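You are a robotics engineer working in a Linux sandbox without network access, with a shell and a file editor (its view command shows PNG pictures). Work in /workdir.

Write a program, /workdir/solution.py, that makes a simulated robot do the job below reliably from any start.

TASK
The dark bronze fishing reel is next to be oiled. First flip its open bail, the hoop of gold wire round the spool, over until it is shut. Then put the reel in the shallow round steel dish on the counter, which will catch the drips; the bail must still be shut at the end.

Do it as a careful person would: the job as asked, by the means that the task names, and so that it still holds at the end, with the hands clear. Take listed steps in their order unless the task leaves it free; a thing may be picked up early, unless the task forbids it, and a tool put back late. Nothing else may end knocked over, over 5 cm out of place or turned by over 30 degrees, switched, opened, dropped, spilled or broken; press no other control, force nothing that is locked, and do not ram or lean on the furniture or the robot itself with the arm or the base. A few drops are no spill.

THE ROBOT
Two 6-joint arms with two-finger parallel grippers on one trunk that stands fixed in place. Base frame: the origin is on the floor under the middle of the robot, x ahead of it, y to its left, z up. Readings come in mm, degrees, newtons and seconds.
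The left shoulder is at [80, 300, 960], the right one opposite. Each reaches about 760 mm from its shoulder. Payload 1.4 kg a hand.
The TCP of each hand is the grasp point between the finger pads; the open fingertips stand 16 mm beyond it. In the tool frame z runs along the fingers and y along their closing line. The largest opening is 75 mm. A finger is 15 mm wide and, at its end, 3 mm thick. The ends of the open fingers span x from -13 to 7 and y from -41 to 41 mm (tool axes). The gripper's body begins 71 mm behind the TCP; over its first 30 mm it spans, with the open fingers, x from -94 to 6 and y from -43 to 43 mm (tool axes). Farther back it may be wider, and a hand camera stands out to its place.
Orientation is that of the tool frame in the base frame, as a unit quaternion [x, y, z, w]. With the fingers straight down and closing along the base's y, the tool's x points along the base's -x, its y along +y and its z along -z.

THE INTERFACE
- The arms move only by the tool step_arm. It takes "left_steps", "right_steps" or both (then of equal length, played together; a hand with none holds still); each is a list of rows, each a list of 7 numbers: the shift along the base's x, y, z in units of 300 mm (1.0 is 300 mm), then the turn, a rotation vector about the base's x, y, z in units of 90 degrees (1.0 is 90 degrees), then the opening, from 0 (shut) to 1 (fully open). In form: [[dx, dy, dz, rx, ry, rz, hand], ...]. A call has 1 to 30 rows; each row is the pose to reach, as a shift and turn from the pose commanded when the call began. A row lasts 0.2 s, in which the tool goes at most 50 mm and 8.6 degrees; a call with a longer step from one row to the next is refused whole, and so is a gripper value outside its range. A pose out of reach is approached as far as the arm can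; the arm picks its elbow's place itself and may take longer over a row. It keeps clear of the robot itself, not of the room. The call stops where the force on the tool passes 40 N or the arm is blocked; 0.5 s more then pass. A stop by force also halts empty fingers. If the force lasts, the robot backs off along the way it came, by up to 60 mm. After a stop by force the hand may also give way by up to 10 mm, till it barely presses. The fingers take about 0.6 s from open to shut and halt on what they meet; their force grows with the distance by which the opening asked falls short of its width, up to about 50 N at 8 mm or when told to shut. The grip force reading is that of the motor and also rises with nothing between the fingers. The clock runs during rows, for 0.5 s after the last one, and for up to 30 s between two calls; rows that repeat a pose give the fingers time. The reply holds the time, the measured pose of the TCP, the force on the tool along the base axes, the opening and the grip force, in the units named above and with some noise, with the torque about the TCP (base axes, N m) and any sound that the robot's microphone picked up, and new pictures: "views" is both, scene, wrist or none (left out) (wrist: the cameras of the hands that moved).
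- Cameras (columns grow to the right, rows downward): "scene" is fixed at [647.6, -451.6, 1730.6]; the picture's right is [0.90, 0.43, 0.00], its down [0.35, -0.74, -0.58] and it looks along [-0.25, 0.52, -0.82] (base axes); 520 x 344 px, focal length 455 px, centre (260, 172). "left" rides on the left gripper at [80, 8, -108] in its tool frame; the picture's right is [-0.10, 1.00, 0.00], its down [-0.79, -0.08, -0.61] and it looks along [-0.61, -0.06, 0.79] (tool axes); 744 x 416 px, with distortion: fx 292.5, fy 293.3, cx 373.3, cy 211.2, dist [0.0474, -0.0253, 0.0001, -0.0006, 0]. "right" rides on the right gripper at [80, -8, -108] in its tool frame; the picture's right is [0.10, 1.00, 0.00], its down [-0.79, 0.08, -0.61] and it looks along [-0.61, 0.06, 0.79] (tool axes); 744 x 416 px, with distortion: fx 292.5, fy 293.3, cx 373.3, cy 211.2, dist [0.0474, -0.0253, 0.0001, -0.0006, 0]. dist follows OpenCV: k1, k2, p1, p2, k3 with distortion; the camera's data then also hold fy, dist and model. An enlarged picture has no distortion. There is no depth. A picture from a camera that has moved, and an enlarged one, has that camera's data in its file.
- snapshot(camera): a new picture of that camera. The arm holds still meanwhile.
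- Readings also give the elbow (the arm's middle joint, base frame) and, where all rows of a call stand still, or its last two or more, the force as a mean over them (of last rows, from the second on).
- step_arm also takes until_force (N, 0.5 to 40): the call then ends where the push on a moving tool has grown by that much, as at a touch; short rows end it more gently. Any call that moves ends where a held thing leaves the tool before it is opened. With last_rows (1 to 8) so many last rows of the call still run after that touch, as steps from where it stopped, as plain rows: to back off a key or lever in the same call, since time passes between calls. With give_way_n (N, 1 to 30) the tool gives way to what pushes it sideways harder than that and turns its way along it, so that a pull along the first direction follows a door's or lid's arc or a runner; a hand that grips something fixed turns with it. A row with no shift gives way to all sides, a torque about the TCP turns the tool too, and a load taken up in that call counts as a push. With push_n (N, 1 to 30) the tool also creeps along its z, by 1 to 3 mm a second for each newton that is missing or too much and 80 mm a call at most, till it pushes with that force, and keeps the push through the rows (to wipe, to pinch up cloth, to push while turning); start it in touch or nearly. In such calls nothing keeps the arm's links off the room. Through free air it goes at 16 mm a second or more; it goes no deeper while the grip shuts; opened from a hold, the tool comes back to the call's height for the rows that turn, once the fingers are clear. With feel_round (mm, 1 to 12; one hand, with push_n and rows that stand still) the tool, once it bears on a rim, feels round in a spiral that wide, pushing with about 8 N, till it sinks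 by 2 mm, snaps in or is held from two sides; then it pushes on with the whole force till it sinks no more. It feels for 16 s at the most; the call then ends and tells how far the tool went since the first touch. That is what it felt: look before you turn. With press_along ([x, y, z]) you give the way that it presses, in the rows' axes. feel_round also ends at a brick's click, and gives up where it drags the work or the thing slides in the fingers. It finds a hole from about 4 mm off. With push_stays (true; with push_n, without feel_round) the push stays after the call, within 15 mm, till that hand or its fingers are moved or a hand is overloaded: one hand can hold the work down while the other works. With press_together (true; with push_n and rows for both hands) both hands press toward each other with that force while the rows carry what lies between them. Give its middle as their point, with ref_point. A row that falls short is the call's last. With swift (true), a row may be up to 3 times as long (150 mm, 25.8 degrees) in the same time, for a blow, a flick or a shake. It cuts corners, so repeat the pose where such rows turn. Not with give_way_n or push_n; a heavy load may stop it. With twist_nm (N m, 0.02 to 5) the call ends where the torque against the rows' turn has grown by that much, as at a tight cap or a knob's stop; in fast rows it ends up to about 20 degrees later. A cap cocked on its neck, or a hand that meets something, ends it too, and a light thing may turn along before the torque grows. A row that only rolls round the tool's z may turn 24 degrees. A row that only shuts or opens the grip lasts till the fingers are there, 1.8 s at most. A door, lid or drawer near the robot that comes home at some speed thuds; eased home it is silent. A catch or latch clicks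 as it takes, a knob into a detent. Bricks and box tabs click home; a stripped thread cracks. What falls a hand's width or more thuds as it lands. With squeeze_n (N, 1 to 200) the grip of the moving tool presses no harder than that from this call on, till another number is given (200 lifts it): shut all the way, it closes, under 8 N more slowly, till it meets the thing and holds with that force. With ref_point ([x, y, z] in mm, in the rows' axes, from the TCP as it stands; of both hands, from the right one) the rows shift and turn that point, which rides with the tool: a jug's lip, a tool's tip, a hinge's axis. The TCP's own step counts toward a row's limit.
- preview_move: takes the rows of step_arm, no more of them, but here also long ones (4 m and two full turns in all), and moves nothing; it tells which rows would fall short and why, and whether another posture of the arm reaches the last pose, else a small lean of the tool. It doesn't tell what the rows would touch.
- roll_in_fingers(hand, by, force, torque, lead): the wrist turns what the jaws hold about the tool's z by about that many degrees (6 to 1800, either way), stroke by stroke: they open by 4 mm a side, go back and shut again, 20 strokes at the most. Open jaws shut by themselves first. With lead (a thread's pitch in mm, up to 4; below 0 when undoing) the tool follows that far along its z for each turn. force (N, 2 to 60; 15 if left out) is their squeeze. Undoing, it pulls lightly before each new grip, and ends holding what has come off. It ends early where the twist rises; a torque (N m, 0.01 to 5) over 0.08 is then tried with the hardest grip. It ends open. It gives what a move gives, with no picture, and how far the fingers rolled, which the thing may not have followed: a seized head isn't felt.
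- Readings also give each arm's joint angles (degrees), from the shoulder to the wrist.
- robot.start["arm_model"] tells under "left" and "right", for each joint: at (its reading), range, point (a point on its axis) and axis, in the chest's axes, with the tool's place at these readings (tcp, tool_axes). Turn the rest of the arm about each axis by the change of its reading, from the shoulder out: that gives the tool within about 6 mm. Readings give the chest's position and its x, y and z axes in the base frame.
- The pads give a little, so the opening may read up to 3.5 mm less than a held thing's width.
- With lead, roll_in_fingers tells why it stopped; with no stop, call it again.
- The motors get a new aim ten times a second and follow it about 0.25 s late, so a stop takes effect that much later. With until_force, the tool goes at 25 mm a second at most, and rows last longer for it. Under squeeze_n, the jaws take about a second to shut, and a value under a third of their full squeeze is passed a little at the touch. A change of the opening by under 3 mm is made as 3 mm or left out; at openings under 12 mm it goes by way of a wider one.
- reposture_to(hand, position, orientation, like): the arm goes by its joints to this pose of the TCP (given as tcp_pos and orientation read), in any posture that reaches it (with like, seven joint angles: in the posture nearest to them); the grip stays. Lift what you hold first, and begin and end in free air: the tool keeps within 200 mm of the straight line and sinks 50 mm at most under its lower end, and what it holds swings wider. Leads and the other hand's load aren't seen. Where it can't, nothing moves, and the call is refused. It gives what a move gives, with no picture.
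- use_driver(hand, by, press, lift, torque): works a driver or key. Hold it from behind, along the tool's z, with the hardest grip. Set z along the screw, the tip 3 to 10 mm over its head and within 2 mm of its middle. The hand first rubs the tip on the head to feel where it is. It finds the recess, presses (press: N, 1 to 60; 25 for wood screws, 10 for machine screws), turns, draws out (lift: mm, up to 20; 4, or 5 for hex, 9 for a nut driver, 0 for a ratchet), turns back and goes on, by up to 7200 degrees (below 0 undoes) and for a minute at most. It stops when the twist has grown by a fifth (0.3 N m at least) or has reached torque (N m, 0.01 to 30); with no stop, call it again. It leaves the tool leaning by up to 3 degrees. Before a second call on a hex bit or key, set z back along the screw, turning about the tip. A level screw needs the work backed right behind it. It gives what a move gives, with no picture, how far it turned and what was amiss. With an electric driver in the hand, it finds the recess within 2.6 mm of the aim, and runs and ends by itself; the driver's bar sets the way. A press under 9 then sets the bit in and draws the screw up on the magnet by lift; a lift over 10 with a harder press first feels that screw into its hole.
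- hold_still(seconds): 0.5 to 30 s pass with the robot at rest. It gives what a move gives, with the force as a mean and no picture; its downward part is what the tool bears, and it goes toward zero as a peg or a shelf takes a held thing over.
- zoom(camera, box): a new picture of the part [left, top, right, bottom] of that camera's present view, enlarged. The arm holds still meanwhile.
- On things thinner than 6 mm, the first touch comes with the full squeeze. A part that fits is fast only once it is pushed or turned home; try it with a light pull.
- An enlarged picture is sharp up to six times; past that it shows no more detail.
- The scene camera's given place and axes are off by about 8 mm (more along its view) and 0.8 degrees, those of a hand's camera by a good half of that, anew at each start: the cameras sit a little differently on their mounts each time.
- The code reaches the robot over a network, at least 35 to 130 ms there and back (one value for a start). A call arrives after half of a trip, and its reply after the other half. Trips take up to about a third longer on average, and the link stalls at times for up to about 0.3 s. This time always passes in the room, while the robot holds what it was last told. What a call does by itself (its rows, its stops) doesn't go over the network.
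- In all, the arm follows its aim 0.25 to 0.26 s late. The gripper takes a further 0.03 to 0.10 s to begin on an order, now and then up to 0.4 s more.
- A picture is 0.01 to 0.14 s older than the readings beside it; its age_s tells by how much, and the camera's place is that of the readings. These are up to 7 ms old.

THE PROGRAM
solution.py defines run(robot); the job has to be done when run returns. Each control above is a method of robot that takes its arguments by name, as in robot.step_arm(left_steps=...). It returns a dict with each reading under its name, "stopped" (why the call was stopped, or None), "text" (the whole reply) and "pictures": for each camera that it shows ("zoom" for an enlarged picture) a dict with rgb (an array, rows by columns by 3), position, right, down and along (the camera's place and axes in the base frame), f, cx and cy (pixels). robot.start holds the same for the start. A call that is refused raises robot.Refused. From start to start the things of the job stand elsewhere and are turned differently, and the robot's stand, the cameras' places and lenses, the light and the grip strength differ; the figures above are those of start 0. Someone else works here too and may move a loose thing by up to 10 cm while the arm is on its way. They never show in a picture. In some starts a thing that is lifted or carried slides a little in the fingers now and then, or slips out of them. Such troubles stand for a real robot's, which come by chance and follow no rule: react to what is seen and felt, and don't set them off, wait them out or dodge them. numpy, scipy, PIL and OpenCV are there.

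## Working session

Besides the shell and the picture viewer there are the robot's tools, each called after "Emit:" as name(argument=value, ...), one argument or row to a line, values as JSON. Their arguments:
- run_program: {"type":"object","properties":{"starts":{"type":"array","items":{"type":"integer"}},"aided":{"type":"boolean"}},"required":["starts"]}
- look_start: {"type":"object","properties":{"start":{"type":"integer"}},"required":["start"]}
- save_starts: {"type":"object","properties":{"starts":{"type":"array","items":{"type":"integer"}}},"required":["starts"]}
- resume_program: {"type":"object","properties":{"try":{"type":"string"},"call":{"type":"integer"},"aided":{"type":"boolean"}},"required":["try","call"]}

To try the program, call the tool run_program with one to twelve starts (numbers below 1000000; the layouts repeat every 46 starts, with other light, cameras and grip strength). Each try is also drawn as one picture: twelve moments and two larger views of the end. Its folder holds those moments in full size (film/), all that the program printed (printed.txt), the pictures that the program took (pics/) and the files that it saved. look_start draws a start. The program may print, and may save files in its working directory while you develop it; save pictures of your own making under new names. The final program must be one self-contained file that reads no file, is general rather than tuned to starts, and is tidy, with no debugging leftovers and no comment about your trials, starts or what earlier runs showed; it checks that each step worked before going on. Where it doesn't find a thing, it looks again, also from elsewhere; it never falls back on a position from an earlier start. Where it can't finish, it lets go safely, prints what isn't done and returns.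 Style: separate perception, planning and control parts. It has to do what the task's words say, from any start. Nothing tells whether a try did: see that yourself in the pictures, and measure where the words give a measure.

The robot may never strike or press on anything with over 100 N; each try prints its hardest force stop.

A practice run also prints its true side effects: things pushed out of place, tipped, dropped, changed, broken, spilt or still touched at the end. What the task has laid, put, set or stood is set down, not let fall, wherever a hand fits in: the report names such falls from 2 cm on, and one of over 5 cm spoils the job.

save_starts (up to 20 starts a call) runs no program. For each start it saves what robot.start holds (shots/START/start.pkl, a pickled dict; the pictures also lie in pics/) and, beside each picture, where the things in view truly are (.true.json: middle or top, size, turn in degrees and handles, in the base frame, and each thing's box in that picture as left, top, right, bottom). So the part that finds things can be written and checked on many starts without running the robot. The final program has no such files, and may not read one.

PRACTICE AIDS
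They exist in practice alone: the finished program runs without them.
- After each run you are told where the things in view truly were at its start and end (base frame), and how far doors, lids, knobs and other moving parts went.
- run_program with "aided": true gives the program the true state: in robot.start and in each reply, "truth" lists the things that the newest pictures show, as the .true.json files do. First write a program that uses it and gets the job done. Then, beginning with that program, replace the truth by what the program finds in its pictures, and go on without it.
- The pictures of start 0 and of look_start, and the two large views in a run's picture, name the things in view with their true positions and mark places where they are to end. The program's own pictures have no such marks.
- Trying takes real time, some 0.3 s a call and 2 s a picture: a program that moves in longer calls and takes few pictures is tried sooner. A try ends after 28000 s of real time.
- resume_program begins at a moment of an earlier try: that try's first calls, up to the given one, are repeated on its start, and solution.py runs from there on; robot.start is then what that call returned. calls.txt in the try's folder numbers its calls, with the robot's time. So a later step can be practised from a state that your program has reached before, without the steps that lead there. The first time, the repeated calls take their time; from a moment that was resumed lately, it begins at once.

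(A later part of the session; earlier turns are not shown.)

```bash
cd /workdir; cat src/s5_eyes.py src/s7_control.py
```

```text
# ======================================================================================
# Perception: looking
# ======================================================================================

WINDOWS = list(itertools.product(range(380, 860, 150), range(-450, 451, 150)))
# How far (turn and shift) a thing may be from where it is believed to be, case by case.
UNMOVED = {'reel': (.3, .3, .7, .7, .7, .2), 'dish': (0, 0, 0, .7, .7, 0)}
NUDGED = {'reel': (1, 1, 4, 4, 4, .7), 'dish': (0, 0, 0, 3, 3, 0)}
ON_COUNTER = {'reel': (1, 1, 12, 25, 25, 1), 'dish': (.3, .3, .1, 25, 25, .7)}
LEVEL, ANY_WAY_UP = (.3, .3, 4, 10, 10, 1), (6, 6, 12, 25, 25, 4)
SETTLED, SLID = (2, 4, 2, 1, 1, 1), (12, 12, 12, 5, 3, 5)  # of the reel in the fingers, in tool axes
WRIST_PLAY = (0, 0, 0, 4, 4, 5)  # of an arm's joints
# The share of a thing's outline that must lie on edges, and the length of it that must show.
GOOD_FIT = {'reel': (.42, 100), 'dish': (.25, 100), **dict.fromkeys(HANDS, (.6, 100))}
GOOD_FIND = {'reel': (.46, 350), 'dish': (.39, 250)}
CLEAR_FIT = .55
LEAST_LIKENESS = {'reel': 9, 'dish': 6}


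def cube(centres, radii):
    corners = np.array(list(itertools.product((-.8, .8), repeat=3)))
    return centres[:, None] + np.reshape(radii, (-1, 1, 1)) * corners


def padded(points, margin):
    return cube(points, margin).reshape(-1, 3)


def tilt_of(reel):
    """By how many degrees a reel in this pose leans from the way it rests on the counter."""
    return angle_between(reel[2, :3], RESTING[2, :3])


def likely_steps(covariance):
    """Turns 10 degrees apart that cover a pose's uncertainty, each with the shift that goes with it."""
    variances, axes = np.linalg.eigh(covariance[:3, :3])
    reaches = np.minimum(np.sqrt(variances) / 4, 18)
    grid = np.array(list(itertools.product(*(range(-int(reach), int(reach) + 1) for reach in reaches))))
    turns = 10 * grid[norm(grid / reaches) <= 1] @ axes.T
    return turns @ np.linalg.solve(covariance[:3, :3], covariance[:3])


class Eyes:
    """Takes pictures, and turns them into knowledge for the belief."""

    def __init__(self, robot, belief):
        self.robot, self.belief = robot, belief
        self.latest = {'scene': Picture('scene', robot.start['pictures']['scene'])}
        self.finger_looks = dict.fromkeys(HANDS, 0)
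        self.bail_seen = False

    def snapshot(self, camera):
        self.latest[camera] = Picture(camera, self.robot.snapshot(camera=camera)['pictures'][camera])
        return self.latest[camera]

    def close_up(self, camera, name, margin):
        """A picture of the thing that is as large as the camera can make it, if it is in view."""
        belief = self.belief
        whole = self.latest.get(camera) or self.snapshot(camera)
        if camera in HANDS:
            whole = copy.copy(whole)
            whole.joints = belief.joints[camera]
        cloud = apply(belief.in_camera(whole, name), belief.mesh(name).corners[::7])
        pixels, inside = whole.project(padded(cloud, margin))
        if inside.mean() < .2:
            return None
        limit = np.array(whole.rgb.shape[1::-1])
        low, high = np.maximum(pixels.min(0), 0), np.minimum(pixels.max(0), limit)
        share = max(((high - low) / limit).max(), 1 / 6)
        if share > .8:
            return self.snapshot(camera)
        low = np.clip((low + high - share * limit) / 2, 0, limit * (1 - share))
        reply = self.robot.zoom(camera=camera, box=[int(edge) for edge in (*low, *(low + share * limit))])
        return Picture(camera, reply['pictures']['zoom'])

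    def in_the_way(self, picture, name, distance):
        """Clouds of points, in the camera's frame, that may cover a thing that far from it."""
        belief, clouds = self.belief, []
        for hand in HANDS:
            if hand == picture.camera:
                tool = belief.tool(hand, picture.joints)
                clouds.append(apply(tool, list(itertools.product((-96, 10), (-66, 66), (-60, -100)))))
                if name != hand:
                    for _, corners in belief.mesh(hand).tubes:
                        clouds += [apply(tool, padded(piece, 3)) for piece in (corners[:24], corners[20:])]
            elif picture.camera == 'scene':
                joints = belief.joints[hand] + belief.part((hand, 'joints'))
                centres, radii = arm_balls(hand, joints, round(belief.openings[hand]))
                nearness = np.maximum(0, 1 - norm(centres - picture.reported[:3, 3]) / distance)
                clouds += list(cube(centres, radii + 3 + 30 * nearness))
        if name == 'dish' and 'reel' in belief.anchors:
            clouds += [apply(belief.place('reel'), padded(corners, 3))
                       for part, corners in belief.mesh('reel').tubes if part != 'wire']
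        camera = inverse(belief.camera(picture))
        return [cloud for cloud in (apply(camera, cloud) for cloud in clouds) if norm(cloud).min() < distance + 60]

    def fit(self, picture, name):
        """Fit the thing to the picture, near where it is expected."""
        expected, covariance = self.belief.expect(picture, name)
        mesh, hidden = self.belief.mesh(name), self.in_the_way(picture, name, norm(expected[:3, 3]))
        sight = aim(apply(expected, mesh.centre))[:3, :3]
        into_sight = sight.T @ expected[:3, :3]
        *across, depth = np.sqrt(np.diag(into_sight @ covariance[3:, 3:] @ into_sight.T))
        start = expected
        if max(across) > 2.5:
            guesses = [shift(sight[:, 2] * away) @ expected @ to_pose(step)
                       for step in (likely_steps(covariance) if name == 'reel' else np.zeros((1, 6)))
                       for away in ((0, -1.2 * depth, 1.2 * depth) if depth > 5 else (0,))]
            radius = mesh.radius + min(3 * max(across), 130)
            start = View(picture, apply(expected, mesh.centre), radius, 2., hidden).search(mesh, guesses)[0][1]
        for scale, spreads in ((1., (3, 3, 2, 2, 1.5, 1.5)), (.5, (2.5, 2, 1.5, 1.2))):
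            view = View(picture, apply(start, mesh.centre), mesh.radius, scale, hidden)
            fit = view.refine(mesh, start, spreads, expected, np.linalg.inv(covariance))
            start = fit.pose
        return fit, view

    def fit_with_bail(self, picture):
        """Fit the reel, trying out the bail and rotor as they seem to stand; tells if they were seen."""
        belief = self.belief
        fit, view = self.fit(picture, 'reel')
        for _ in range(3):
            angles = view.read_bail(belief.mesh('reel'), fit.pose, belief.rotor)
            if not angles or angles[0] == belief.bail and abs(angles[1] - belief.rotor) <= 2:
                break
            before, (belief.bail, belief.rotor) = (belief.bail, belief.rotor), angles
            other = self.fit(picture, 'reel')
            if other[0].quality < fit.quality - .02:
                belief.bail, belief.rotor = before
                break
            fit, view = other
        return fit, bool(angles) and angles[0] == belief.bail and abs(angles[1] - belief.rotor) < 12

    def fit_reel(self, picture):
        """Where a first fit is unclear, try again with allowance for a nudge and for play in the wrist."""
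        belief = self.belief
        first = self.fit_with_bail(picture)
        if first[0].quality < CLEAR_FIT and not belief.holder:
            known = belief.saved()
            belief.doubt('reel', NUDGED['reel'])
            if picture.camera in HANDS:
                belief.doubt((picture.camera, 'joints'), WRIST_PLAY)
            second = self.fit_with_bail(picture)
            if second[0].quality > first[0].quality + .04:
                return second
            belief.restore(known)
        return first

    def study(self, picture, name, demands=GOOD_FIT):
        """Learn from the picture if it shows the thing well; tells whether it did."""
        belief, (least_quality, least_seen) = self.belief, demands[name]
        known = belief.saved()
        fit, bail_seen = self.fit_reel(picture) if name == 'reel' else (self.fit(picture, name)[0], False)
        if fit.quality < least_quality or fit.seen < least_seen:
            belief.restore(known)
            return False
        self.bail_seen |= bail_seen
        belief.learn(picture, name, fit)
        if name == 'reel' and not belief.holder and 3 < tilt_of(belief.place(name)) < 25:
            self.try_level(picture, fit.quality)
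        return True

    def try_level(self, picture, quality):
        """A turned rotor can make the reel seem to lean; see whether it fits better lying level."""
        belief = self.belief
        known, reel = belief.saved(), belief.place('reel')
        level = shift([*reel[:2, 3], 0]) @ turn('z', heading(reel[:3, 2])) @ RESTING
        belief.assume('reel', level, LEVEL)
        fit = self.fit_with_bail(picture)[0]
        if fit.quality > quality:
            belief.learn(picture, 'reel', fit)
        else:
            belief.restore(known)

    def look(self, camera, name, margin=15, demands=GOOD_FIT):
        """Look for the thing where it is believed to be; tells whether it is there."""
        if camera in HANDS and self.finger_looks[camera] < 2 and self.belief.openings[camera] > 65:
            self.finger_looks[camera] += self.study(self.snapshot(camera), camera)
        picture = self.close_up(camera, name, margin)
        return picture is not None and self.study(picture, name, demands)

    def sightings(self, picture, name, attitudes, windows):
        """The thing's best likeness in each of these attitudes near each of these places, best first."""
        mesh, camera, found = self.belief.mesh(name), self.belief.camera(picture), []
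        for x, y in windows:
            near = apply(inverse(camera), padded(np.array([[x, y, attitudes[0][2, 3]]]), 70))
            middle = near.mean(0)
            if not picture.project(near)[1].any() or unit(camera[:3, :3] @ middle)[2] > -.35:
                continue
            view = View(picture, middle, mesh.radius + 82, 2.4, self.in_the_way(picture, name, norm(middle)))
            for attitude in attitudes:
                poses = turn('z', np.arange(0, 360, 15 if name == 'reel' else 360)) @ attitude
                score, X = view.search(mesh, inverse(camera) @ shift([x, y, 0]) @ poses)[0]
                ray, place = (camera @ X)[:3, 3] - camera[:3, 3], camera @ X
                spot = camera[:3, 3] + ray * (attitude[2, 3] - camera[2, 3]) / ray[2]
                turned = poses[np.argmax((poses[:, :3, :3] * place[:3, :3]).sum((1, 2)))]
                if score > LEAST_LIKENESS[name] and abs(spot[:2] - [x, y]).max() < 130:
                    found.append((score, pose(turned[:3, :3], spot)))
        places = []
        for _, place in sorted(found, key=lambda entry: -entry[0]):
            if all(norm(difference(other, place)) > 35 for other in places):
                places.append(place)
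        return places[:3]

    def candidates(self, camera, name):
        """Poses worth a close look: where the thing last was, all over the counter, and toppled."""
        last = self.belief.place(name) if name in self.belief.anchors else None
        if last is not None:
            yield last
        picture = self.snapshot(camera)
        yield from self.sightings(picture, name, [RESTING if name == 'reel' else shift([0, 0, COUNTER])], WINDOWS)
        if name == 'reel' and last is not None:
            yield from self.sightings(picture, name, TOPPLED, [last[:2, 3]])

    def find(self, camera, name):
        """Search all that the camera sees of the counter; tells whether the thing was found."""
        belief = self.belief
        for place in self.candidates(camera, name):
            known = belief.saved()
            upright = name == 'dish' or tilt_of(place) < 1
            belief.assume(name, place, ON_COUNTER[name] if upright else ANY_WAY_UP)
            if self.look(camera, name, margin=35, demands=GOOD_FIND):
                return True
            belief.restore(known)
        return False

    def plain_strip(self):
        """From where to where (along x) the counter round the dish is plain."""
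        picture, middle = self.snapshot('scene'), self.belief.place('dish')[0, 3]
        xs, ys = middle + np.arange(-280, 281, 4.), np.arange(-450, 451, 6.)
        grid = np.stack(np.broadcast_arrays(xs[:, None], ys, COUNTER), -1)
        rgb, seen = picture.sample(apply(inverse(self.belief.camera(picture)), grid), .8)
        tones = np.ma.masked_invalid(np.where(seen[..., None], np.log(rgb + 10), np.nan))
        steps = tones[4:] - tones[:-4]
        edges = xs[2:-2][(abs(np.ma.median(steps, 1).filled(1)).max(1) > .03) | (steps.count(1)[:, 0] < 12)]
        return (min(edges[edges < middle].max(initial=middle - 230), middle - 35),
                max(edges[edges > middle].min(initial=middle + 230), middle + 25))


# ======================================================================================
# Control
# ======================================================================================

FAST, CARRYING, SLOW = (32, 6), (16, 4), (7, 3)  # mm and degrees a row
LONGEST_ROW, MOST_ROWS = (48, 8.3), 30
FIRM, LOOSE = 200, 9  # newtons of squeeze: no limit, and such that the reel is held but can pivot
# Degrees that a moving joint trails by, and how many more for each mm of the hand's lever on it.
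FRICTION_LAG, LOADED_LAG = np.array([.22, 0, 0, .2, .22, .32]), np.array([0, 1.5, 1.35, 2.6, 6, 0]) / 1000
HAND_MASS_CENTRE = np.array([-44., 0, -100])


class Setback(Exception):
    """Something did not go as planned."""


class Arms:
    """Moves the tools to true poses, allowing for joint errors, friction and the reel's weight."""

    def __init__(self, robot, belief):
        self.robot, self.belief = robot, belief
        self.note(robot.start)
        self.grips = {hand: belief.openings[hand] for hand in HANDS}
        self.commands = {hand: tool_pose(hand, belief.joints[hand]) for hand in HANDS}
        self.bearing = dict.fromkeys(HANDS, 0.)
        self.adrift = set()  # hands whose commanded pose is only roughly known since a stop

    def note(self, reply):
        for hand in HANDS:
            rotation = Rotation.from_quat(reply[hand + '_orientation']).as_matrix()
            self.belief.joints[hand] = joint_angles(hand, pose(rotation, reply[hand + '_tcp_pos']))
            self.belief.openings[hand] = reply[hand + '_opening']

    def posture(self, hand):
        return joint_angles(hand, self.belief.tool(hand))

    def droop(self, hand, joints):
        """How far each joint gives under the whole weight of the reel in this hand."""
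        if self.belief.holder != hand:
            return np.zeros_like(joints)
        point = apply(inverse(self.belief.tool(hand)) @ self.belief.place('reel'), REEL_MASS_CENTRE)
        return DROOP * levers(hand, joints, point)

    def command(self, hand, aims, **options):
        """Send the motors through these poses."""
        rows = [self.commands[hand]]
        for target in aims:
            rows += list(between(rows[-1], target, *LONGEST_ROW))
        grip = float(np.clip(self.grips[hand] / FULL_OPENING, 0, 1))
        for first in range(1, len(rows), MOST_ROWS):
            batch = rows[first:first + MOST_ROWS]
            steps = [difference(self.commands[hand], row) for row in batch]
            steps = [[*map(float, step[3:] / 300), *map(float, step[:3] / 90), grip] for step in steps]
            reply = self.robot.step_arm(**{hand + '_steps': steps}, **options)
            self.note(reply)
            if reply['stopped'] or 'out of reach' in reply['text']:
                self.lose_bearings(hand)
                raise Setback(f"the {hand} arm stopped short: {reply['stopped'] or 'out of reach'}")
            self.commands[hand] = batch[-1]

    def follow(self, hand, way, pace, bearing=None):
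        """Move the tool through true poses, ending with this share of the reel's weight borne."""
        joints = self.belief.joints[hand]
        rows = [tool_pose(hand, joints)]
        targets = tool_pose(hand, self.belief.readings_at(hand, np.asarray(way)))
        for target, following in zip(targets, [*targets[1:], None]):
            if following is None or len(between(rows[-1], following, *pace)) > 1:
                rows += list(between(rows[-1], target, *pace))
        rows = joint_angles(hand, np.array(rows))
        bearing = self.bearing[hand] if bearing is None else bearing
        droops = np.linspace(self.bearing[hand], bearing, len(rows))[:, None] * self.droop(hand, rows)
        lags = [joint_angles(hand, self.commands[hand]) - joints - droops[0]]
        frictions = FRICTION_LAG + LOADED_LAG * abs(levers(hand, rows[1:], HAND_MASS_CENTRE))
        for step, friction in zip(np.diff(rows, axis=0), frictions):
            lags.append(lags[-1] + (friction * np.sign(step) - lags[-1]) * np.minimum(1, abs(step) / 2))
        self.bearing[hand] = bearing
        aims = np.clip(rows + droops + lags, JOINT_MIN + .5, JOINT_MAX - .5)
        self.command(hand, tool_pose(hand, aims[1:]))

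    def swing(self, hand, posture):
        """Move straight, joint by joint, to a posture; for use high above all things."""
        self.follow(hand, tool_pose(hand, joint_line(self.posture(hand), posture)), FAST)
        self.rest()

    def settle(self, hand, target, tolerance=1.3, pace=SLOW):
        """Make up for what the tool still lags until it stands at the target."""
        for _ in range(3):
            miss = difference(self.belief.tool(hand), target)
            if max(norm(miss[3:]), norm(miss[:3])) < tolerance:
                break
            self.follow(hand, [target], pace)

    def go_limp(self, hand, pressing=0.):
        """Aim the motors at where the tool is (or that much lower), so that it carries nothing."""
        self.bearing[hand] = 0.
        target = raised(tool_pose(hand, self.belief.joints[hand]), -pressing)
        self.command(hand, between(self.commands[hand], target, *SLOW))

    def lose_bearings(self, hand):
        """After a stop or a lost load, the motors aim at about where the tool is."""
        self.commands[hand], self.bearing[hand] = tool_pose(hand, self.belief.joints[hand]), 0.
        self.adrift.add(hand)

    def set_grip(self, hand, opening, squeeze=FIRM):
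        self.grips[hand] = opening
        self.command(hand, [self.commands[hand]] * 2, squeeze_n=squeeze)

    def take_bearings(self, hand):
        """Make the commanded pose known again, by aiming the motors at just where the tool is."""
        if hand in self.adrift:
            self.adrift.remove(hand)
            now = self.robot.hold_still(seconds=.5)
            self.note(now)
            self.robot.reposture_to(hand=hand, position=now[hand + '_tcp_pos'],
                                    orientation=now[hand + '_orientation'], like=now[hand + '_joint angles'])
            self.commands[hand] = tool_pose(hand, self.belief.joints[hand])

    def rest(self, seconds=.5):
        self.note(self.robot.hold_still(seconds=seconds))
```

```bash
cd /workdir; cat src/s6_plan.py
```

```text
# ======================================================================================
# Planning: free space
# ======================================================================================

# What the planner knows: the poses of reel and dish, the angles of bail and rotor, the ways in
# which the reel will lie still, the places where it has been set down, the front and back of the
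# counter's plain strip, how far back the reel has been seen to lie (so that nothing else lies
# there), the errors of each arm's joint readings, and by how many degrees or millimetres the
# limits for planning may be passed.
World = namedtuple('World', 'reel bail rotor attitudes visited dish strip farthest offsets leeway')

PLAN_MIN = np.array([-100., -70, 28, -82, -82, -112])
PLAN_MAX = np.array([100., 100, 160, 82, 82, 112])
EASY_MARGIN = np.array([20., 20, 36, 20, 20, 20])
PARKED = {hand: np.array([25. * side, -25, 80, 70, 0, 0]) for hand, side in SIDE.items()}
CLUTTER = ((70, 30), (125, 120))  # how far behind the strip other things may lie, and how high
FAR = 60.


def strain(world, hand, joints):
    """Grows as the joints near their limits, and is infinite beyond them."""
    read = joints - world.offsets[hand]
    room = np.minimum(read - PLAN_MIN, PLAN_MAX - read)
    cost = (np.maximum(0, 1 - room / EASY_MARGIN) ** 2 + np.maximum(0, -room) / 4).sum(-1)
    return np.where(room.min(-1) < -world.leeway, np.inf, cost)


def thinned(points, spacing):
    return points[np.unique(np.round(points / spacing), axis=0, return_index=True)[1]]


@functools.lru_cache(64)
def reel_tree(bail, rotor):
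    return cKDTree(thinned(reel_mesh(bail, rotor).points, 2.5))


def gap_to(tree, centres, radii, enough=FAR):
    distances = tree.query(centres, distance_upper_bound=enough + np.max(radii))[0]
    return np.minimum((distances - radii).min(-1), enough)


def gap_to_counter(centres, radii):
    return (centres[..., 2] - radii).min(-1) - COUNTER


def gap_to_dish(world, centres, radii):
    local = centres - world.dish[:3, 3]
    outside = np.maximum(0, [norm(local[..., :2]) - DISH_RADIUS, local[..., 2] - DISH_HEIGHT])
    return (np.hypot(*outside) - radii).min(-1)


def gap_to_clutter(world, centres, radii):
    gaps = [np.maximum(max(world.strip[1] + behind, world.farthest + 20) - centres[..., 0],
                       centres[..., 2] - COUNTER - height) for behind, height in CLUTTER]
    return (np.min(gaps, 0) - radii).min(-1)


def arm_gap(world, hand, joints, opening=FULL_OPENING):
    """How far the arm in these postures stays from the counter and all that lies on it."""
    centres, radii = arm_balls(hand, joints, opening)
    gaps = [gap_to_counter(centres, radii), gap_to_dish(world, centres, radii),
            gap_to_clutter(world, centres, radii)]
    if world.reel is not None:
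        gaps.append(gap_to(reel_tree(world.bail, world.rotor), apply(inverse(world.reel), centres), radii))
    return np.min(gaps, 0)


def can_pass(world, hand, tools, opening, gap):
    """Whether the arm reaches all these poses and keeps that far from everything but the reel."""
    joints = joint_angles(hand, np.asarray(tools))
    return (np.isfinite(strain(world, hand, joints)).all()
            and arm_gap(world._replace(reel=None), hand, joints, opening).min() > gap)


def joint_line(start, end):
    return np.linspace(start, end, int(abs(end - start).max() / 2.5) + 2)


def route(world, hand, start, end, opening):
    """Postures along a free way between two postures, or None."""
    def is_free(first, last):
        way = joint_line(first, last)
        gaps = arm_gap(world, hand, way, opening)
        travelled = np.r_[0, np.cumsum(norm(np.diff(tool_pose(hand, way)[:, :3, 3], axis=0)))]
        wanted = np.minimum(gaps[0] - 2 + travelled / 5, gaps[-1] - 2 + (travelled[-1] - travelled) / 5)
        return (gaps >= np.minimum(wanted, 30)).all()

    def exits(first, last):
        random = np.random.default_rng(0)
        stops = (first + (last - first) * random.uniform(0, .5, (300, 1)) + [0, -12, 0, 0, 0, 0]
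                 + random.normal(0, 1, (300, 6)) * [6, 12, 18, 18, 12, 5])
        stops = stops[np.isfinite(strain(world, hand, stops))]
        stops = stops[arm_gap(world, hand, stops) > 45]
        stops = stops[np.argsort(norm(stops - first) + norm(stops - last))]
        return [first, *itertools.islice((stop for stop in stops if is_free(first, stop)), 12)]

    if is_free(start, end):
        return joint_line(start, end)
    pairs = itertools.product(exits(start, end), exits(end, start))
    for first, last in sorted(pairs, key=lambda pair: norm(np.diff([start, *pair, end], axis=0)).sum()):
        if is_free(first, last):
            return np.concatenate([joint_line(start, first), joint_line(first, last), joint_line(last, end)])
    return None


def share_in_view(hand, tools, points):
    """The share of the points that the hand's camera sees past its own open fingers."""
    local = apply(inverse(tools @ CAMERA_MOUNT[hand]), points)
    x, y = np.moveaxis(local[..., :2] / np.maximum(local[..., 2:], 1e-3), -1, 0)
    behind_fingers = (y > 0) & (abs(abs(x) - .28 - .3 * y) < .05 + .35 * y)
    return ((abs(x) < 1.1) & (y > -.62) & (y < .4) & ~behind_fingers).mean(-1)


def viewpoints(world, hand, points, near, distance=220., gap=45.):
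    """Postures near the given one, best first, from which the hand's camera sees the points."""
    random = np.random.default_rng(0)
    joints = near + random.normal(0, 1, (6000, 6)) * random.uniform(.3, 2, (6000, 1)) * [10, 15, 25, 20, 20, 20]
    joints = joints[np.isfinite(strain(world, hand, joints))]
    tools = tool_pose(hand, joints)
    sight = apply(tools, CAMERA_MOUNT[hand][:3, 3]) - points.mean(0)
    cost = (6 * (1 - share_in_view(hand, tools, points)) + abs(norm(sight) - distance) / 60
            + 4 * np.maximum(0, .5 - unit(sight)[:, 2]) + norm(joints - near) / 60 + strain(world, hand, joints))
    joints = joints[np.argsort(cost)[:400]]
    return joints[arm_gap(world, hand, joints) > gap]


# ======================================================================================
# Planning: flips, grasps and carries
# ======================================================================================

Flip = namedtuple('Flip', 'hand stroke')  # tool poses in the reel's frame
Move = namedtuple('Move', 'hand grasp carry')
Grasp = namedtuple('Grasp', 'pose hold cost')  # the tool's pose in the reel's frame
Carry = namedtuple('Carry', 'way end target into_dish')  # the tool's way and last pose, and the reel's

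# A part to hold the reel by: frames on it (x along the part), the angles round it and leans
# along it from which the fingers may come, their opening, the part's width, the lever of the
# reel's weight that the pads bear without pivoting, and a cost.
Hold = namedtuple('Hold', 'frames arounds leans opening width lever cost')
SPOOL = shift([[0, 0, 14], [0, 0, 48]]) @ turn('y', -90)
STEM = shift([[50, 0, -22.4], [56, 0, -21.4]]) @ turn('y', -10)
HOLDS = [Hold(SPOOL, range(0, 360, 10), range(-90, 16, 15), FULL_OPENING, 57, 9, 0),
         Hold(STEM, (60, 70, 80), range(-45, 46, 15), 30., 12, 20, 2),
         Hold(STEM[1:], [*range(110, 360, 25), 0, 30], range(-60, 61, 20), 34., 11, 20, 6)]

STAND_OFF = 55.  # from how far back the fingers go straight in
CARRY_HEIGHT = 36.  # of the reel's lowest point
EASY_SAG = 8.  # with much more, the arm is hardly able to lift the reel
SAFE_FROM_EDGE = 120.  # a reel that topples this far from the counter's edge stays on it
MOVE_COST = 5.


def in_cone(random, count, half_angle):
    """Random turns whose z axes lie within a cone round z."""
    tilt = np.degrees(np.arccos(random.uniform(np.cos(np.radians(half_angle)), 1, count)))
    return turn('z', random.uniform(0, 360, count)) @ turn('y', tilt) @ turn('z', random.uniform(0, 360, count))


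def room_for_hand(bail, rotor, tools, opening):
    """How far (up to 10 mm) a hand with these poses in the reel's frame stays from the reel."""
    balls = hand_balls(opening)
    return gap_to(reel_tree(bail, rotor), apply(tools, balls[:, :3]), balls[:, 3], 10)


def room_over_counter(tools, opening):
    balls = hand_balls(opening)
    return gap_to_counter(apply(tools, balls[:, :3]), balls[:, 3])


def room_beside_dish(world, tools, opening):
    balls = hand_balls(opening)
    return gap_to_dish(world, apply(tools, balls[:, :3]), balls[:, 3])


def crowding(world, tools, opening):
    """Grows as a hand with these poses nears the dish."""
    return (np.maximum(0, 14 - room_beside_dish(world, tools, opening)) / 5) ** 2


def rotor_load(tools, angles):
    """The torque on the rotor for each unit of torque on the bail when the shut fingers push the wire.

    Above zero the rotor bears on its anti-reverse catch; below, it would spin away from the fingers.
    """
    shares = np.linspace(0, 1, 14)
    blend = np.array([[(1 - u) * (1 - v), u * (1 - v), u * v, (1 - u) * v] for u in shares for v in shares])
    skin = thinned((blend @ finger_mesh(0).corners[finger_mesh(0).faces]).reshape(-1, 3), .7)
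    wire = apply(inverse(tools) @ bail_frame(angles - 13), wire_points())
    distances, nearest = cKDTree(skin).query(wire, distance_upper_bound=16)
    closest = np.arange(len(wire)), distances.argmin(1)
    contact, finger = ((tools @ shift(point))[:, :3, 3] for point in (wire[closest], skin[nearest[closest]]))
    push = contact - finger
    return np.cross(contact, push)[:, 2] / np.cross(push, contact - bail_frame(0)[:3, 3])[:, 0]


@functools.lru_cache(None)
def wire_pushes():
    """Ways for the shut fingertips to push the wire past its dead point, and a cost for each.

    A way is five tool poses in the rotor's frame, from behind the open wire to the stroke's end.
    """
    count, random = 8000, np.random.default_rng(0)
    touch = random.choice(wire_points()[abs(wire_points()[:, 0] - 14) < 21], count)
    inward = -unit(touch * [1.3, 0, 1])
    angles = np.linspace(BAIL_OPEN + np.degrees(17 / touch[:, 2]), 52, 5).T
    rolled = 90 + random.uniform(0, 1, (count, 1)) * (angles - 90)
    tools = bail_frame(rolled) @ (aim(inward) @ in_cone(random, count, 60))[:, None]
    tools[..., :3, 3] = (bail_frame(angles) @ shift(touch)[:, None])[..., :3, 3]
    slant = angle_between(tools[..., :3, 2], (bail_frame(angles)[..., :3, :3] @ inward[:, None, :, None])[..., 0])
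    tools, slant = tools @ shift([2, 0, -8]), slant[:, 1:].max(1)
    tools, slant, angles, touch = (values[slant < 60] for values in (tools, slant, angles, touch))
    load = np.min([rotor_load(tools[:, stage], angles[:, stage]) for stage in (1, 2, 3)], 0)
    costs = (slant / 45) ** 2 + (touch[:, 0] / 35) ** 2 + (np.maximum(0, .2 - load) / .15) ** 2
    return tools[load > 0], costs[load > 0]


@functools.lru_cache(None)
def all_strokes(rotor):
    """The pushes, in the reel's frame, in which the hand touches nothing but the wire."""
    tools, costs = wire_pushes()
    tools, gaps, keep = turn('z', -rotor) @ tools, np.full(len(tools), 10.), np.arange(len(tools))
    for bail, stage, back in [(BAIL_OPEN, 0, 0), (BAIL_SHUT, 4, 0), (25, 4, 0), (30, 3, 0), (50, 2, 0), (60, 1, 0),
                              (BAIL_OPEN, 0, 20), (BAIL_SHUT, 4, 20), (BAIL_OPEN, 0, STAND_OFF),
                              (BAIL_SHUT, 4, STAND_OFF)]:
        opening = FULL_OPENING if back == STAND_OFF else 0
        gaps[keep] = np.minimum(gaps[keep], room_for_hand(bail, rotor, backed(tools[keep, stage], back), opening))
        keep = keep[gaps[keep] > 4]
    return tools[keep], (costs + (10 - gaps) / 4)[keep]


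def with_stand_offs(strokes):
    return np.concatenate([backed(strokes[..., :1, :, :], STAND_OFF), strokes,
                           backed(strokes[..., -1:, :, :], STAND_OFF)], -3)


def strokes_for(rotor, place):
    """The strokes, with their costs, that keep clear of the counter when the reel lies like this."""
    strokes, costs = all_strokes(4 * round(rotor / 4))
    ends = place @ with_stand_offs(strokes)[:, [0, 1, -2]]
    keep = (room_over_counter(ends, 0).min(1) > 10) & (room_over_counter(ends[:, 0], FULL_OPENING) > 12)
    return strokes[keep], costs[keep]


@functools.lru_cache(None)
def all_grasps(bail, rotor):
    """The grasps for which the open fingers get in past the rest of the reel."""
    grasps = []
    for hold in HOLDS:
        frame, around, lean, roll = np.transpose(list(itertools.product(
            range(len(hold.frames)), hold.arounds, hold.leans, (0, 180))))
        tools = hold.frames[frame] @ turn('x', around) @ turn('y', lean) @ turn('z', roll) @ shift([7, 0, -2])
        gaps = np.min([room_for_hand(bail, rotor, backed(tools, back), hold.opening)
                       for back in (0, 10, 20, 35, STAND_OFF)], 0)
        grasps += [Grasp(tool, hold, hold.cost + (max(0, 8 - gap) / 3) ** 2)
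                   for tool, gap in zip(tools, gaps) if gap > 3]
    return grasps


def holding_cost(world, grasp, place):
    """Grows where the reel's weight would pivot it between the pads, or the hand nears the counter."""
    tool = place @ grasp.pose
    moment = np.cross(apply(place, REEL_MASS_CENTRE) - tool[:3, 3], [0, 0, -1])
    lever = abs(moment @ tool[:3, 1]) / grasp.hold.lever
    room = room_over_counter(tool, grasp.hold.opening)
    if lever > 2.5 or room < min(6, 8 - world.leeway):
        return np.inf
    return grasp.cost + lever ** 2 + 25 * max(0, lever - 1.2) + (max(0, 16 - room) / 5) ** 2


def free_spots(world, attitude):
    """Poses in which the reel can be left on the plain strip, clear of the dish."""
    front, back = world.strip
    spots = shift([(x, y, 0) for x in np.arange(front + 45, back, 25) for y in range(-350, 351, 50)])
    spots = (spots[:, None] @ turn('z', range(0, 360, 15)) @ attitude).reshape(-1, 4, 4)
    points = thinned(reel_mesh(world.bail, world.rotor).points, 14)
    supports = apply(spots, points[apply(attitude, points)[:, 2] < COUNTER + 14])[..., 0]
    from_dish = norm(apply(spots, points)[..., :2] - world.dish[:2, 3]).min(1)
    return spots[(supports.min(1) > front + 15) & (supports.max(1) < back + 25) & (from_dish > DISH_RADIUS + 30)]


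def seats(world):
    return shift([*world.dish[:2, 3], COUNTER]) @ turn('z', range(0, 360, 10)) @ SEATED


def lies_in_dish(world):
    """Whether the reel's weight is over the dish's floor and its body reaches down to that."""
    local = shift(-world.dish[:3, 3]) @ world.reel
    points = apply(local, reel_mesh(world.bail, world.rotor).corners)
    lowest = points[norm(points[:, :2]) < DISH_RADIUS - 10, 2].min(initial=np.inf)
    return norm(apply(local, REEL_MASS_CENTRE)[:2]) < 28 and lowest < DISH_FLOOR + 7


def off_seat(world):
    """How far the reel lies from its best place in the dish."""
    return norm((world.reel @ inverse(SEATED) - world.dish)[:2, 3])


def carry_ways(world, start, end):
    """The laden tool's poses from over one pose to over another: turning the short way, then the long."""
    points = apply(inverse(start) @ world.reel, thinned(reel_mesh(world.bail, world.rotor).points, 5))
    step = difference(start, end)
    for spin in (step[:3], step[:3] - 360 * unit(step[:3])):
        count = int(max(norm(step[3:]) / 20, norm(spin) / 6)) + 2
        way = np.array([displaced(start, np.r_[spin, step[3:]] * share) for share in np.linspace(0, 1, count)])
        way[:, 2, 3] += CARRY_HEIGHT - gap_to_counter(apply(way, points), 0)
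        if gap_to_clutter(world, apply(way, points), 0).min() > -15:
            yield way


def handling_cost(world, hand, places, grasp):
    """The strain of picking the reel up or setting it down at these places."""
    joints = joint_angles(hand, places @ grasp.pose)
    cost = strain(world, hand, joints)
    near = np.isfinite(cost)
    tools = places[near] @ grasp.pose
    for other in (backed(tools, STAND_OFF), raised(tools, CARRY_HEIGHT)):
        cost[near] = np.maximum(cost[near], strain(world, hand, joint_angles(hand, other)))
    cost[near] += np.maximum(0, sag(hand, joints[near], apply(places[near], REEL_MASS_CENTRE)) - EASY_SAG) ** 2
    return 2 * cost


class Planner:
    """Picks the next step: a flip, or a move into the dish or to a spot that brings it nearer.

    Each place where the reel could be put has a value for each state of the bail: the cost of
    finishing the job from there. Later steps get less leeway than the next one, as the reel
    never comes to lie quite as planned. Setbacks add leeway, and some chance to the costs, so
    that what went wrong is not just repeated.
    """

    def __init__(self, world, setbacks):
        self.world, self.later = world, world._replace(leeway=min(setbacks - 1, 3))
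        self.whim, self.random = .7 * setbacks, np.random.default_rng(setbacks)
        groups = [seats(world), *(free_spots(world, attitude) for attitude in world.attitudes)]
        self.places, self.sizes = np.concatenate(groups), [len(group) for group in groups]
        kinds = np.repeat(range(len(groups)), self.sizes)
        self.in_dish = kinds == 0
        from_edge = apply(self.places, REEL_MASS_CENTRE)[:, 0] - world.strip[0]
        self.risks = np.where(self.in_dish, 0, (np.maximum(0, SAFE_FROM_EDGE - from_edge) / 35) ** 2)
        self.options, self.tables, self.values = {}, {}, {}
        self.evaluate(BAIL_SHUT, np.where(self.in_dish, 0, np.inf))
        if world.bail == BAIL_OPEN:
            self.evaluate(BAIL_OPEN, np.where(kinds == 1, self.values[BAIL_SHUT] + self.flip_costs(), np.inf))

    def grasp_costs(self, world, hand, grasp):
        """The cost of picking the reel up or setting it down at each place; half the grasp's is in it."""
        costs = [holding_cost(world, grasp, attitude) / 2 for attitude in (RESTING, *world.attitudes)]
        if room_beside_dish(world, self.places[0] @ grasp.pose, grasp.hold.opening) < 2:
            costs[0] = np.inf
        costs = np.repeat(costs, self.sizes) + self.risks
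        some = np.isfinite(costs)
        costs[some] += handling_cost(world, hand, self.places[some], grasp)
        some = np.isfinite(costs) & ~self.in_dish
        tools = self.places[some] @ grasp.pose
        costs[some] += crowding(world, np.array([tools, backed(tools, STAND_OFF)]), grasp.hold.opening).max(0)
        return costs

    def evaluate(self, bail, values):
        """Lower the places' values by what up to three moves make possible.

        The table has a row for each hand and grasp: the cost of holding the reel so at each place.
        """
        grasps = [grasp for grasp in all_grasps(bail, self.world.rotor)
                  if any(np.isfinite(holding_cost(self.later, grasp, lie)) for lie in self.world.attitudes)]
        options = list(itertools.product(HANDS, grasps))
        table = np.array([self.grasp_costs(self.later, hand, grasp) for hand, grasp in options])
        for _ in range(3):
            values = np.minimum(values, (MOVE_COST + table + (table + values).min(1, keepdims=True)).min(0))
        self.options[bail], self.tables[bail], self.values[bail] = options, table, values

    def flip_costs(self):
        strokes, costs = strokes_for(self.world.rotor, RESTING)
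        some = np.argsort(costs)[:len(costs) // 2:max(1, len(costs) // 80)]
        tools = self.places[:, None, None] @ with_stand_offs(strokes[some])[:, [0, 1, -2]]
        totals = np.min([costs[some] + 2 * strain(self.later, hand, joint_angles(hand, tools)).max(2)
                         for hand in HANDS], 0)
        totals[np.isfinite(totals)] += crowding(self.world, tools[np.isfinite(totals)], 0).max(1)
        return totals.min(1, initial=np.inf)

    def onward_costs(self, bail):
        """The cost of carrying the reel to each place, and of going on from there."""
        reel = self.world.reel
        turning = angle_between(self.places[:, :3, 2] * [1, 1, 0], reel[:3, 2] * [1, 1, 0])
        distance, aside = norm(self.places[:, :3, 3] - reel[:3, 3]), self.places[:, 1, 3]
        repeats = sum(abs(self.places - place).max((1, 2)) < 1e-3 for place in self.world.visited)
        return self.values[bail] + distance / 400 + turning / 150 + (aside / 400) ** 2 + MOVE_COST * repeats

    def picking_costs(self, bail):
        """For each hand and grasp, the cost of picking the reel up where it lies."""
        world, costs = self.world, []
        for hand, grasp in self.options[bail]:
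            tools = np.array([backed(world.reel @ grasp.pose, back) for back in (0, 25, STAND_OFF)])
            cost = handling_cost(world, hand, world.reel[None], grasp)[0]
            if np.isfinite(cost) and can_pass(world, hand, tools, grasp.hold.opening, 5 - world.leeway / 2):
                costs.append(MOVE_COST + cost + holding_cost(world, grasp, world.reel) / 2
                             + crowding(world, tools, grasp.hold.opening).max())
            else:
                costs.append(np.inf)
        return np.array(costs)

    def ranked(self, costs, most):
        """The indices of the lowest finite costs."""
        order = np.argsort(costs + self.random.uniform(0, self.whim, len(costs)))[:most]
        return order[np.isfinite(costs[order])]

    def best_flip(self):
        world = self.world
        strokes, costs = strokes_for(world.rotor, world.reel)
        tools = world.reel @ with_stand_offs(strokes)
        costs = np.concatenate([costs + 2 * strain(world, hand, joint_angles(hand, tools)).max(1)
                                for hand in HANDS])
        onward = self.picking_costs(BAIL_SHUT) + (self.tables[BAIL_SHUT] + self.onward_costs(BAIL_SHUT)).min(1)
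        for index in self.ranked(costs, 200):
            hand, which = HANDS[index // len(strokes)], index % len(strokes)
            way = tools[which]
            if can_pass(world, hand, way, 0, 8) and can_pass(world, hand, way[:1], FULL_OPENING, 10):
                return costs[index] + onward.min(), Flip(hand, strokes[which])
        return np.inf, None

    def best_carry(self, hand, start, grasp):
        """Where and how to take the reel, from this pose of the tool, to set it down with that grasp."""
        world, opening, ends = self.world, grasp.hold.opening, self.places @ grasp.pose
        costs = self.grasp_costs(world, hand, grasp) + self.onward_costs(world.bail)
        for index in self.ranked(costs, 80):
            if can_pass(world, hand, [backed(ends[index], back) for back in (0, 25, STAND_OFF)], opening, 2):
                for way in carry_ways(world, start, ends[index]):
                    if can_pass(world, hand, way, opening, 8):
                        return costs[index], Carry(way, ends[index], self.places[index], self.in_dish[index])
        return np.inf, None

    def carry_in_hand(self, hand, tool, grasp):
        """The carry for a held reel. Where it has slid too far, it is left to settle back as it is let go."""
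        slide = difference(grasp.pose, inverse(self.world.reel) @ tool)
        for share in (1, .5, 0):
            carry = self.best_carry(hand, tool, grasp._replace(pose=displaced(grasp.pose, share * slide)))[1]
            if carry:
                return carry
        return None

    def best_move(self):
        bail, best = self.world.bail, (np.inf, None)
        picking = self.picking_costs(bail)
        hopes = picking + (self.tables[bail] + self.onward_costs(bail)).min(1)
        for index in self.ranked(hopes, 12):
            if hopes[index] >= best[0]:
                break
            hand, grasp = self.options[bail][index]
            cost, carry = self.best_carry(hand, self.world.reel @ grasp.pose, grasp)
            if picking[index] + cost < best[0]:
                best = picking[index] + cost, Move(hand, grasp, carry)
        return best

    def next_step(self):
        steps = [self.best_move()] if self.world.bail == BAIL_SHUT else [self.best_flip(), self.best_move()]
        return min(steps, key=lambda entry: entry[0])
```

```bash
cd /workdir; cat src/s8_job.py; ls runs/031_start312 runs/031_start312/pics | head -80
```

```text
# ======================================================================================
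# The job
# ======================================================================================

MOST_STEPS, MOST_REPEATS = 30, 4
EMPTY = 4.  # shut fingers that are no farther apart hold nothing
PROPPED = 10.  # a hand that stays this far over its goal is held up by something
WELL_SEATED = 14.  # a reel that lies farther from its best place in the dish is set in once more
OVERLOOK = np.array([0., 10, 70, 80, 0, 0])  # a posture high over all things, the camera facing the counter


class Job:
    """Surveys the counter, takes the best step, and goes on so until the job is seen to be done."""

    def __init__(self, robot):
        self.robot, self.belief = robot, Belief()
        self.arms, self.eyes = Arms(robot, self.belief), Eyes(robot, self.belief)
        self.strip, self.farthest, self.attitudes, self.visited, self.setbacks = None, 0., [RESTING], [], 0
        self.engaged = None  # the hand that has reached in, and the opening with which it gets out
        self.grasp, self.was_in_dish = None, False

    # ---- Knowing the state of things

    def world(self):
        belief = self.belief
        offsets = {hand: belief.part((hand, 'joints')) for hand in HANDS}
        leeway = 5 if belief.holder else min(2 + self.setbacks, 5)
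        return World(belief.place('reel'), belief.bail, belief.rotor, self.attitudes, self.visited,
                     belief.place('dish'), self.strip, self.farthest, offsets, leeway)

    def planner(self):
        return Planner(self.world(), self.setbacks)

    def height_of(self, reel):
        """How far over the counter the reel's lowest point is in this pose."""
        return gap_to_counter(apply(reel, self.belief.mesh('reel').corners), 0)

    def check_on(self, name, *cameras):
        """Whether one of the cameras sees the thing where it is believed to be."""
        self.belief.doubt(name, UNMOVED[name])
        return any(self.eyes.look(camera, name) for camera in cameras)

    def locate(self, name):
        """Look where the thing was, then all over the counter, then from above with each free hand."""
        belief, arms = self.belief, self.arms
        if name in belief.anchors and self.check_on(name, 'scene') or self.eyes.find('scene', name):
            return True
        for hand in HANDS:
            if hand != belief.holder:
                for yaw in (-12, -42):
                    arms.swing(hand, OVERLOOK + [yaw * SIDE[hand], 0, 0, 0, 0, 0])
                    found = name in belief.anchors and self.check_on(name, hand) or self.eyes.find(hand, name)
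                    if found:
                        break
                arms.swing(hand, PARKED[hand])
                if found:
                    return True
        return False

    def survey(self):
        """With both hands out of the way, make sure of the reel, its bail and the dish."""
        belief = self.belief
        for hand in HANDS:
            self.park(hand)
        if not self.locate('reel'):
            raise Setback('the reel is not to be seen')
        if not self.locate('dish') and 'dish' not in belief.anchors:
            raise Setback('the dish is not to be seen')
        self.strip = self.strip or self.eyes.plain_strip()
        reel = belief.place('reel')
        points = apply(reel, belief.mesh('reel').corners)
        self.farthest, self.attitudes = max(self.farthest, points[:, 0].max()), [RESTING]
        if tilt_of(reel) > 30 and gap_to_dish(self.world(), points, 0) > 0:
            self.attitudes.append(shift(reel[:3, 3] * [-1, -1, 0]) @ reel)
        self.examine_reel()

    def examine_reel(self):
        """Unless the bail has been seen, look from above with the nearer hand, then with the other."""
        reel = self.belief.place('reel')
        for hand in sorted(HANDS, key=lambda hand: -SIDE[hand] * reel[1, 3]):
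            if not self.eyes.bail_seen:
                yaw = heading(reel[:3, 3] - ARM_ROOT[hand])
                self.inspect(hand, 'reel', OVERLOOK + [yaw, 0, 0, 0, 0, 0])
                self.park(hand)

    def inspect(self, hand, name, near):
        """Look closely at a thing with the hand's camera, from a posture near the given one."""
        belief = self.belief
        postures = viewpoints(self.world(), hand, apply(belief.place(name), belief.mesh(name).corners[::20]), near)
        if not len(postures):
            raise Setback(f'there is no place from which to look at the {name}')
        self.travel(hand, postures[9 * self.setbacks % len(postures)])
        if not (self.check_on(name, hand) or self.eyes.find(hand, name) or self.check_on(name, 'scene')):
            raise Setback(f'the {name} is not where it was')

    def choose_step(self):
        """Plan, let the hand that is to act look closely, and plan again with what it has seen."""
        informed = set()
        while True:
            step = self.planner().next_step()[1]
            if step is None:
                self.eyes.bail_seen = False
                self.examine_reel()
                raise Setback('neither hand gets at the reel')
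            if step.hand in informed:
                return step
            informed.add(step.hand)
            if isinstance(step, Move) and step.carry.into_dish:
                self.inspect(step.hand, 'dish', joint_angles(step.hand, backed(step.carry.end, STAND_OFF)))
            tool = self.belief.place('reel') @ (step.stroke[0] if isinstance(step, Flip) else step.grasp.pose)
            self.inspect(step.hand, 'reel', joint_angles(step.hand, backed(tool, STAND_OFF)))

    # ---- Getting about

    def travel(self, hand, posture):
        """Take the arm along a free way to a posture, the other arm being parked."""
        if abs(posture - PARKED[hand]).max() > 0:
            self.park(HANDS[hand == HANDS[0]])
        way = route(self.world(), hand, self.arms.posture(hand), posture, self.arms.grips[hand])
        if way is None:
            raise Setback('there is no free way for the arm')
        self.arms.follow(hand, tool_pose(hand, way), FAST)
        self.arms.rest()

    def park(self, hand):
        if abs(self.arms.posture(hand) - PARKED[hand]).max() < 8:
            return
        if self.strip:
            self.travel(hand, PARKED[hand])
        else:
            tool = self.belief.tool(hand)
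            self.arms.follow(hand, [shift([-30, 0, max(0, COUNTER + 100 - tool[2, 3])]) @ tool], FAST)
            self.arms.swing(hand, PARKED[hand])
        self.arms.take_bearings(hand)
        if self.arms.grips[hand] < FULL_OPENING - 5:
            self.arms.set_grip(hand, FULL_OPENING)

    def reach_in(self, hand, goal, opening):
        """Bring the tool straight in to a pose in the reel's frame, after a last look at the reel."""
        belief, arms = self.belief, self.arms
        if 0 < opening < FULL_OPENING:
            arms.set_grip(hand, opening)
        self.travel(hand, joint_angles(hand, backed(belief.place('reel') @ goal, STAND_OFF)))
        if not self.check_on('reel', hand, 'scene'):
            self.eyes.find(hand, 'reel')
            raise Setback('the reel is not where it was')
        if opening == 0:
            arms.set_grip(hand, 0)
        self.engaged, self.eyes.bail_seen = (hand, opening), False
        for back in (25, 0):
            tool = backed(belief.place('reel') @ goal, back)
            arms.follow(hand, [tool], SLOW)
            arms.settle(hand, tool)

    def back_out(self):
        """Let go, and draw the fingers straight back from the reel."""
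        belief, arms, (hand, opening) = self.belief, self.arms, self.engaged
        arms.set_grip(hand, opening)
        belief.doubt('reel', NUDGED['reel'])
        arms.follow(hand, [backed(belief.tool(hand), STAND_OFF)], SLOW, bearing=0.)
        self.engaged = None

    # ---- Acting on the reel

    def flip(self, hand, stroke):
        self.reach_in(hand, stroke[0], 0)
        self.arms.follow(hand, self.belief.place('reel') @ stroke[1:], SLOW)
        self.belief.bail = BAIL_SHUT

    def pick_up(self, hand, grasp):
        belief, arms = self.belief, self.arms
        self.reach_in(hand, grasp.pose, grasp.hold.opening)
        reel = belief.place('reel')
        arms.set_grip(hand, 0)
        if abs(belief.openings[hand] - grasp.hold.width) > 5:
            raise Setback('the fingers missed their hold')
        self.grasp = grasp
        belief.assume('reel', reel, (2, 2, 2, 1, 1, 1), holder=hand)
        self.lift(hand)

    def lift(self, hand):
        """Take up the reel's weight, and raise it to the height for carrying."""
        tool, height = self.belief.tool(hand), self.height_of(self.belief.place('reel'))
        self.arms.follow(hand, [raised(tool, 3)], SLOW, bearing=1.)
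        self.arms.settle(hand, raised(tool, CARRY_HEIGHT - height), tolerance=13, pace=CARRYING)

    def still_holds(self, hand):
        """Feel and see how the reel now sits in the fingers; tells whether it is still held well."""
        belief = self.belief
        self.arms.rest()
        if abs(belief.openings[hand] - self.grasp.hold.width) > 6:
            return False
        belief.doubt('reel', SETTLED)
        if self.eyes.look(hand, 'reel'):
            return True
        belief.doubt('reel', SLID)
        return any(self.eyes.look(camera, 'reel', margin=35) for camera in (hand, 'scene'))

    def deliver(self, hand):
        """Carry the reel to the best place, and lower it once it is seen to hover over that."""
        belief, arms = self.belief, self.arms
        if hand in arms.adrift and belief.openings[hand] > EMPTY:
            arms.take_bearings(hand)
            self.lift(hand)
        for legs in range(5):
            if not self.still_holds(hand):
                self.put_down(hand)
                raise Setback('the reel has slipped')
            carry = self.planner().carry_in_hand(hand, belief.tool(hand), self.grasp)
            if carry is None:
                break
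            if legs and len(between(belief.tool(hand), carry.way[-1], 25, 10)) == 1:
                return self.set_down(hand, carry)
            arms.follow(hand, carry.way, CARRYING)
            arms.rest()
            if carry.into_dish and not (self.check_on('dish', hand, 'scene') or self.eyes.find(hand, 'dish')):
                self.locate('dish')
        self.put_down(hand)
        raise Setback('no place was found to which the reel can be carried')

    def first_touch(self, hand, tool):
        """The pose, this one or above it if the reel hangs askew, at which the reel meets the counter."""
        reel = tool @ inverse(self.belief.tool(hand)) @ self.belief.place('reel')
        return raised(tool, max(0, -self.height_of(reel) - 4))

    def set_down(self, hand, carry):
        hover = raised(self.first_touch(hand, carry.end), 12)
        self.arms.follow(hand, carry.way, CARRYING)
        self.arms.follow(hand, [hover], SLOW)
        self.arms.settle(hand, hover, tolerance=.9)
        self.belief.doubt('dish', NUDGED['dish'])
        self.let_go(hand, carry.end, carry.target)
        self.visited.append(carry.target)

    def put_down(self, hand):
        """Set down whatever the fingers still hold right where it is, keeping the hand off the dish."""
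        belief, tool = self.belief, self.belief.tool(hand)
        reel = tool @ inverse(self.grasp.pose)
        height = self.height_of(reel)
        if belief.openings[hand] > EMPTY:
            ends = (raised(tool, -drop) for drop in np.arange(height, 0, -3))
            free = (end for end in ends if room_beside_dish(self.world(), end, self.grasp.hold.opening) > 2)
            self.let_go(hand, next(free, tool), raised(reel, -height))
        else:
            self.arms.lose_bearings(hand)
            self.arms.take_bearings(hand)
        belief.assume('reel', raised(reel, -height), ANY_WAY_UP)

    def let_go(self, hand, tool, place):
        """Lower the reel till its weight is off the hand, then open and stay with it as it settles.

        A reel that props the hand up is first held loosely, so that it pivots down as the hand sinks.
        """
        arms = self.arms
        arms.follow(hand, [self.first_touch(hand, tool)], SLOW)
        if self.belief.tool(hand)[2, 3] > tool[2, 3] + PROPPED:
            arms.set_grip(hand, 0, LOOSE)
            arms.settle(hand, tool, tolerance=5)
        arms.go_limp(hand, pressing=3)
        arms.go_limp(hand)
        self.belief.assume('reel', place, (3, 3, 4, 7, 7, 2))
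        arms.set_grip(hand, self.grasp.hold.opening)
        arms.settle(hand, tool, tolerance=5)

    # ---- The whole

    def left_to_do(self):
        if not self.strip:
            return ['finding the reel and the dish']
        world = self.world()
        return ([] if world.bail == BAIL_SHUT else ['shutting the bail']) + (
            [] if lies_in_dish(world) else ['putting the reel in the dish'])

    def advance(self):
        """Take one step; tells whether it turned out that none was left."""
        belief = self.belief
        if belief.holder:
            self.deliver(belief.holder)
        if self.engaged:
            self.back_out()
        self.survey()
        if not self.left_to_do():
            if self.was_in_dish or off_seat(self.world()) < WELL_SEATED:
                return True
            self.was_in_dish = True
        step = self.choose_step()
        if isinstance(step, Flip):
            self.flip(step.hand, step.stroke)
        else:
            self.pick_up(step.hand, step.grasp)
        return False

    def give_up(self):
        with contextlib.suppress(Setback, self.robot.Refused):
            if self.belief.holder:
                self.put_down(self.belief.holder)
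            if self.engaged:
                self.back_out()
            for hand in HANDS:
                self.park(hand)
        print('Not done:', ' and '.join(self.left_to_do()) or 'making sure that the reel lies in the dish')


def run(robot):
    job, troubles = Job(robot), []
    for _ in range(MOST_STEPS):
        try:
            if job.advance():
                print('Done: the bail is shut and the reel lies in the dish.')
                return
            troubles.clear()
        except (Setback, robot.Refused) as setback:
            print('Setback:', setback)
            job.setbacks += 1
            troubles.append(str(setback))
            if troubles.count(troubles[-1]) == MOST_REPEATS:
                break
    job.give_up()
runs/031_start312:
calls.pkl
calls.txt
film
film.png
fits0.png
fits1.png
log.pkl
notes.txt
pics
printed.txt
solution.py

runs/031_start312/pics:
000_left.json
000_left.png
000_right.json
000_right.png
000_scene.json
000_scene.png
009_scene.json
009_scene.png
013_left.json
013_left.png
014_left.json
014_left.png
016_zoom.json
016_zoom.png
020_scene.json
020_scene.png
021_zoom.json
021_zoom.png
025_left.json
025_left.png
026_left.json
026_left.png
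027_zoom.json
027_zoom.png
031_scene.json
031_scene.png
035_zoom.json
035_zoom.png
042_zoom.json
042_zoom.png
046_zoom.json
046_zoom.png
062_zoom.json
062_zoom.png
063_zoom.json
063_zoom.png
064_scene.json
064_scene.png
068_zoom.json
068_zoom.png
071_zoom.json
071_zoom.png
072_zoom.json
072_zoom.png
073_scene.json
073_scene.png
074_zoom.json
074_zoom.png
077_zoom.json
077_zoom.png
083_zoom.json
083_zoom.png
090_zoom.json
090_zoom.png
093_zoom.json
093_zoom.png
097_zoom.json
097_zoom.png
106_zoom.json
106_zoom.png
110_zoom.json
110_zoom.png
112_zoom.json
112_zoom.png
128_zoom.json
128_zoom.png
```

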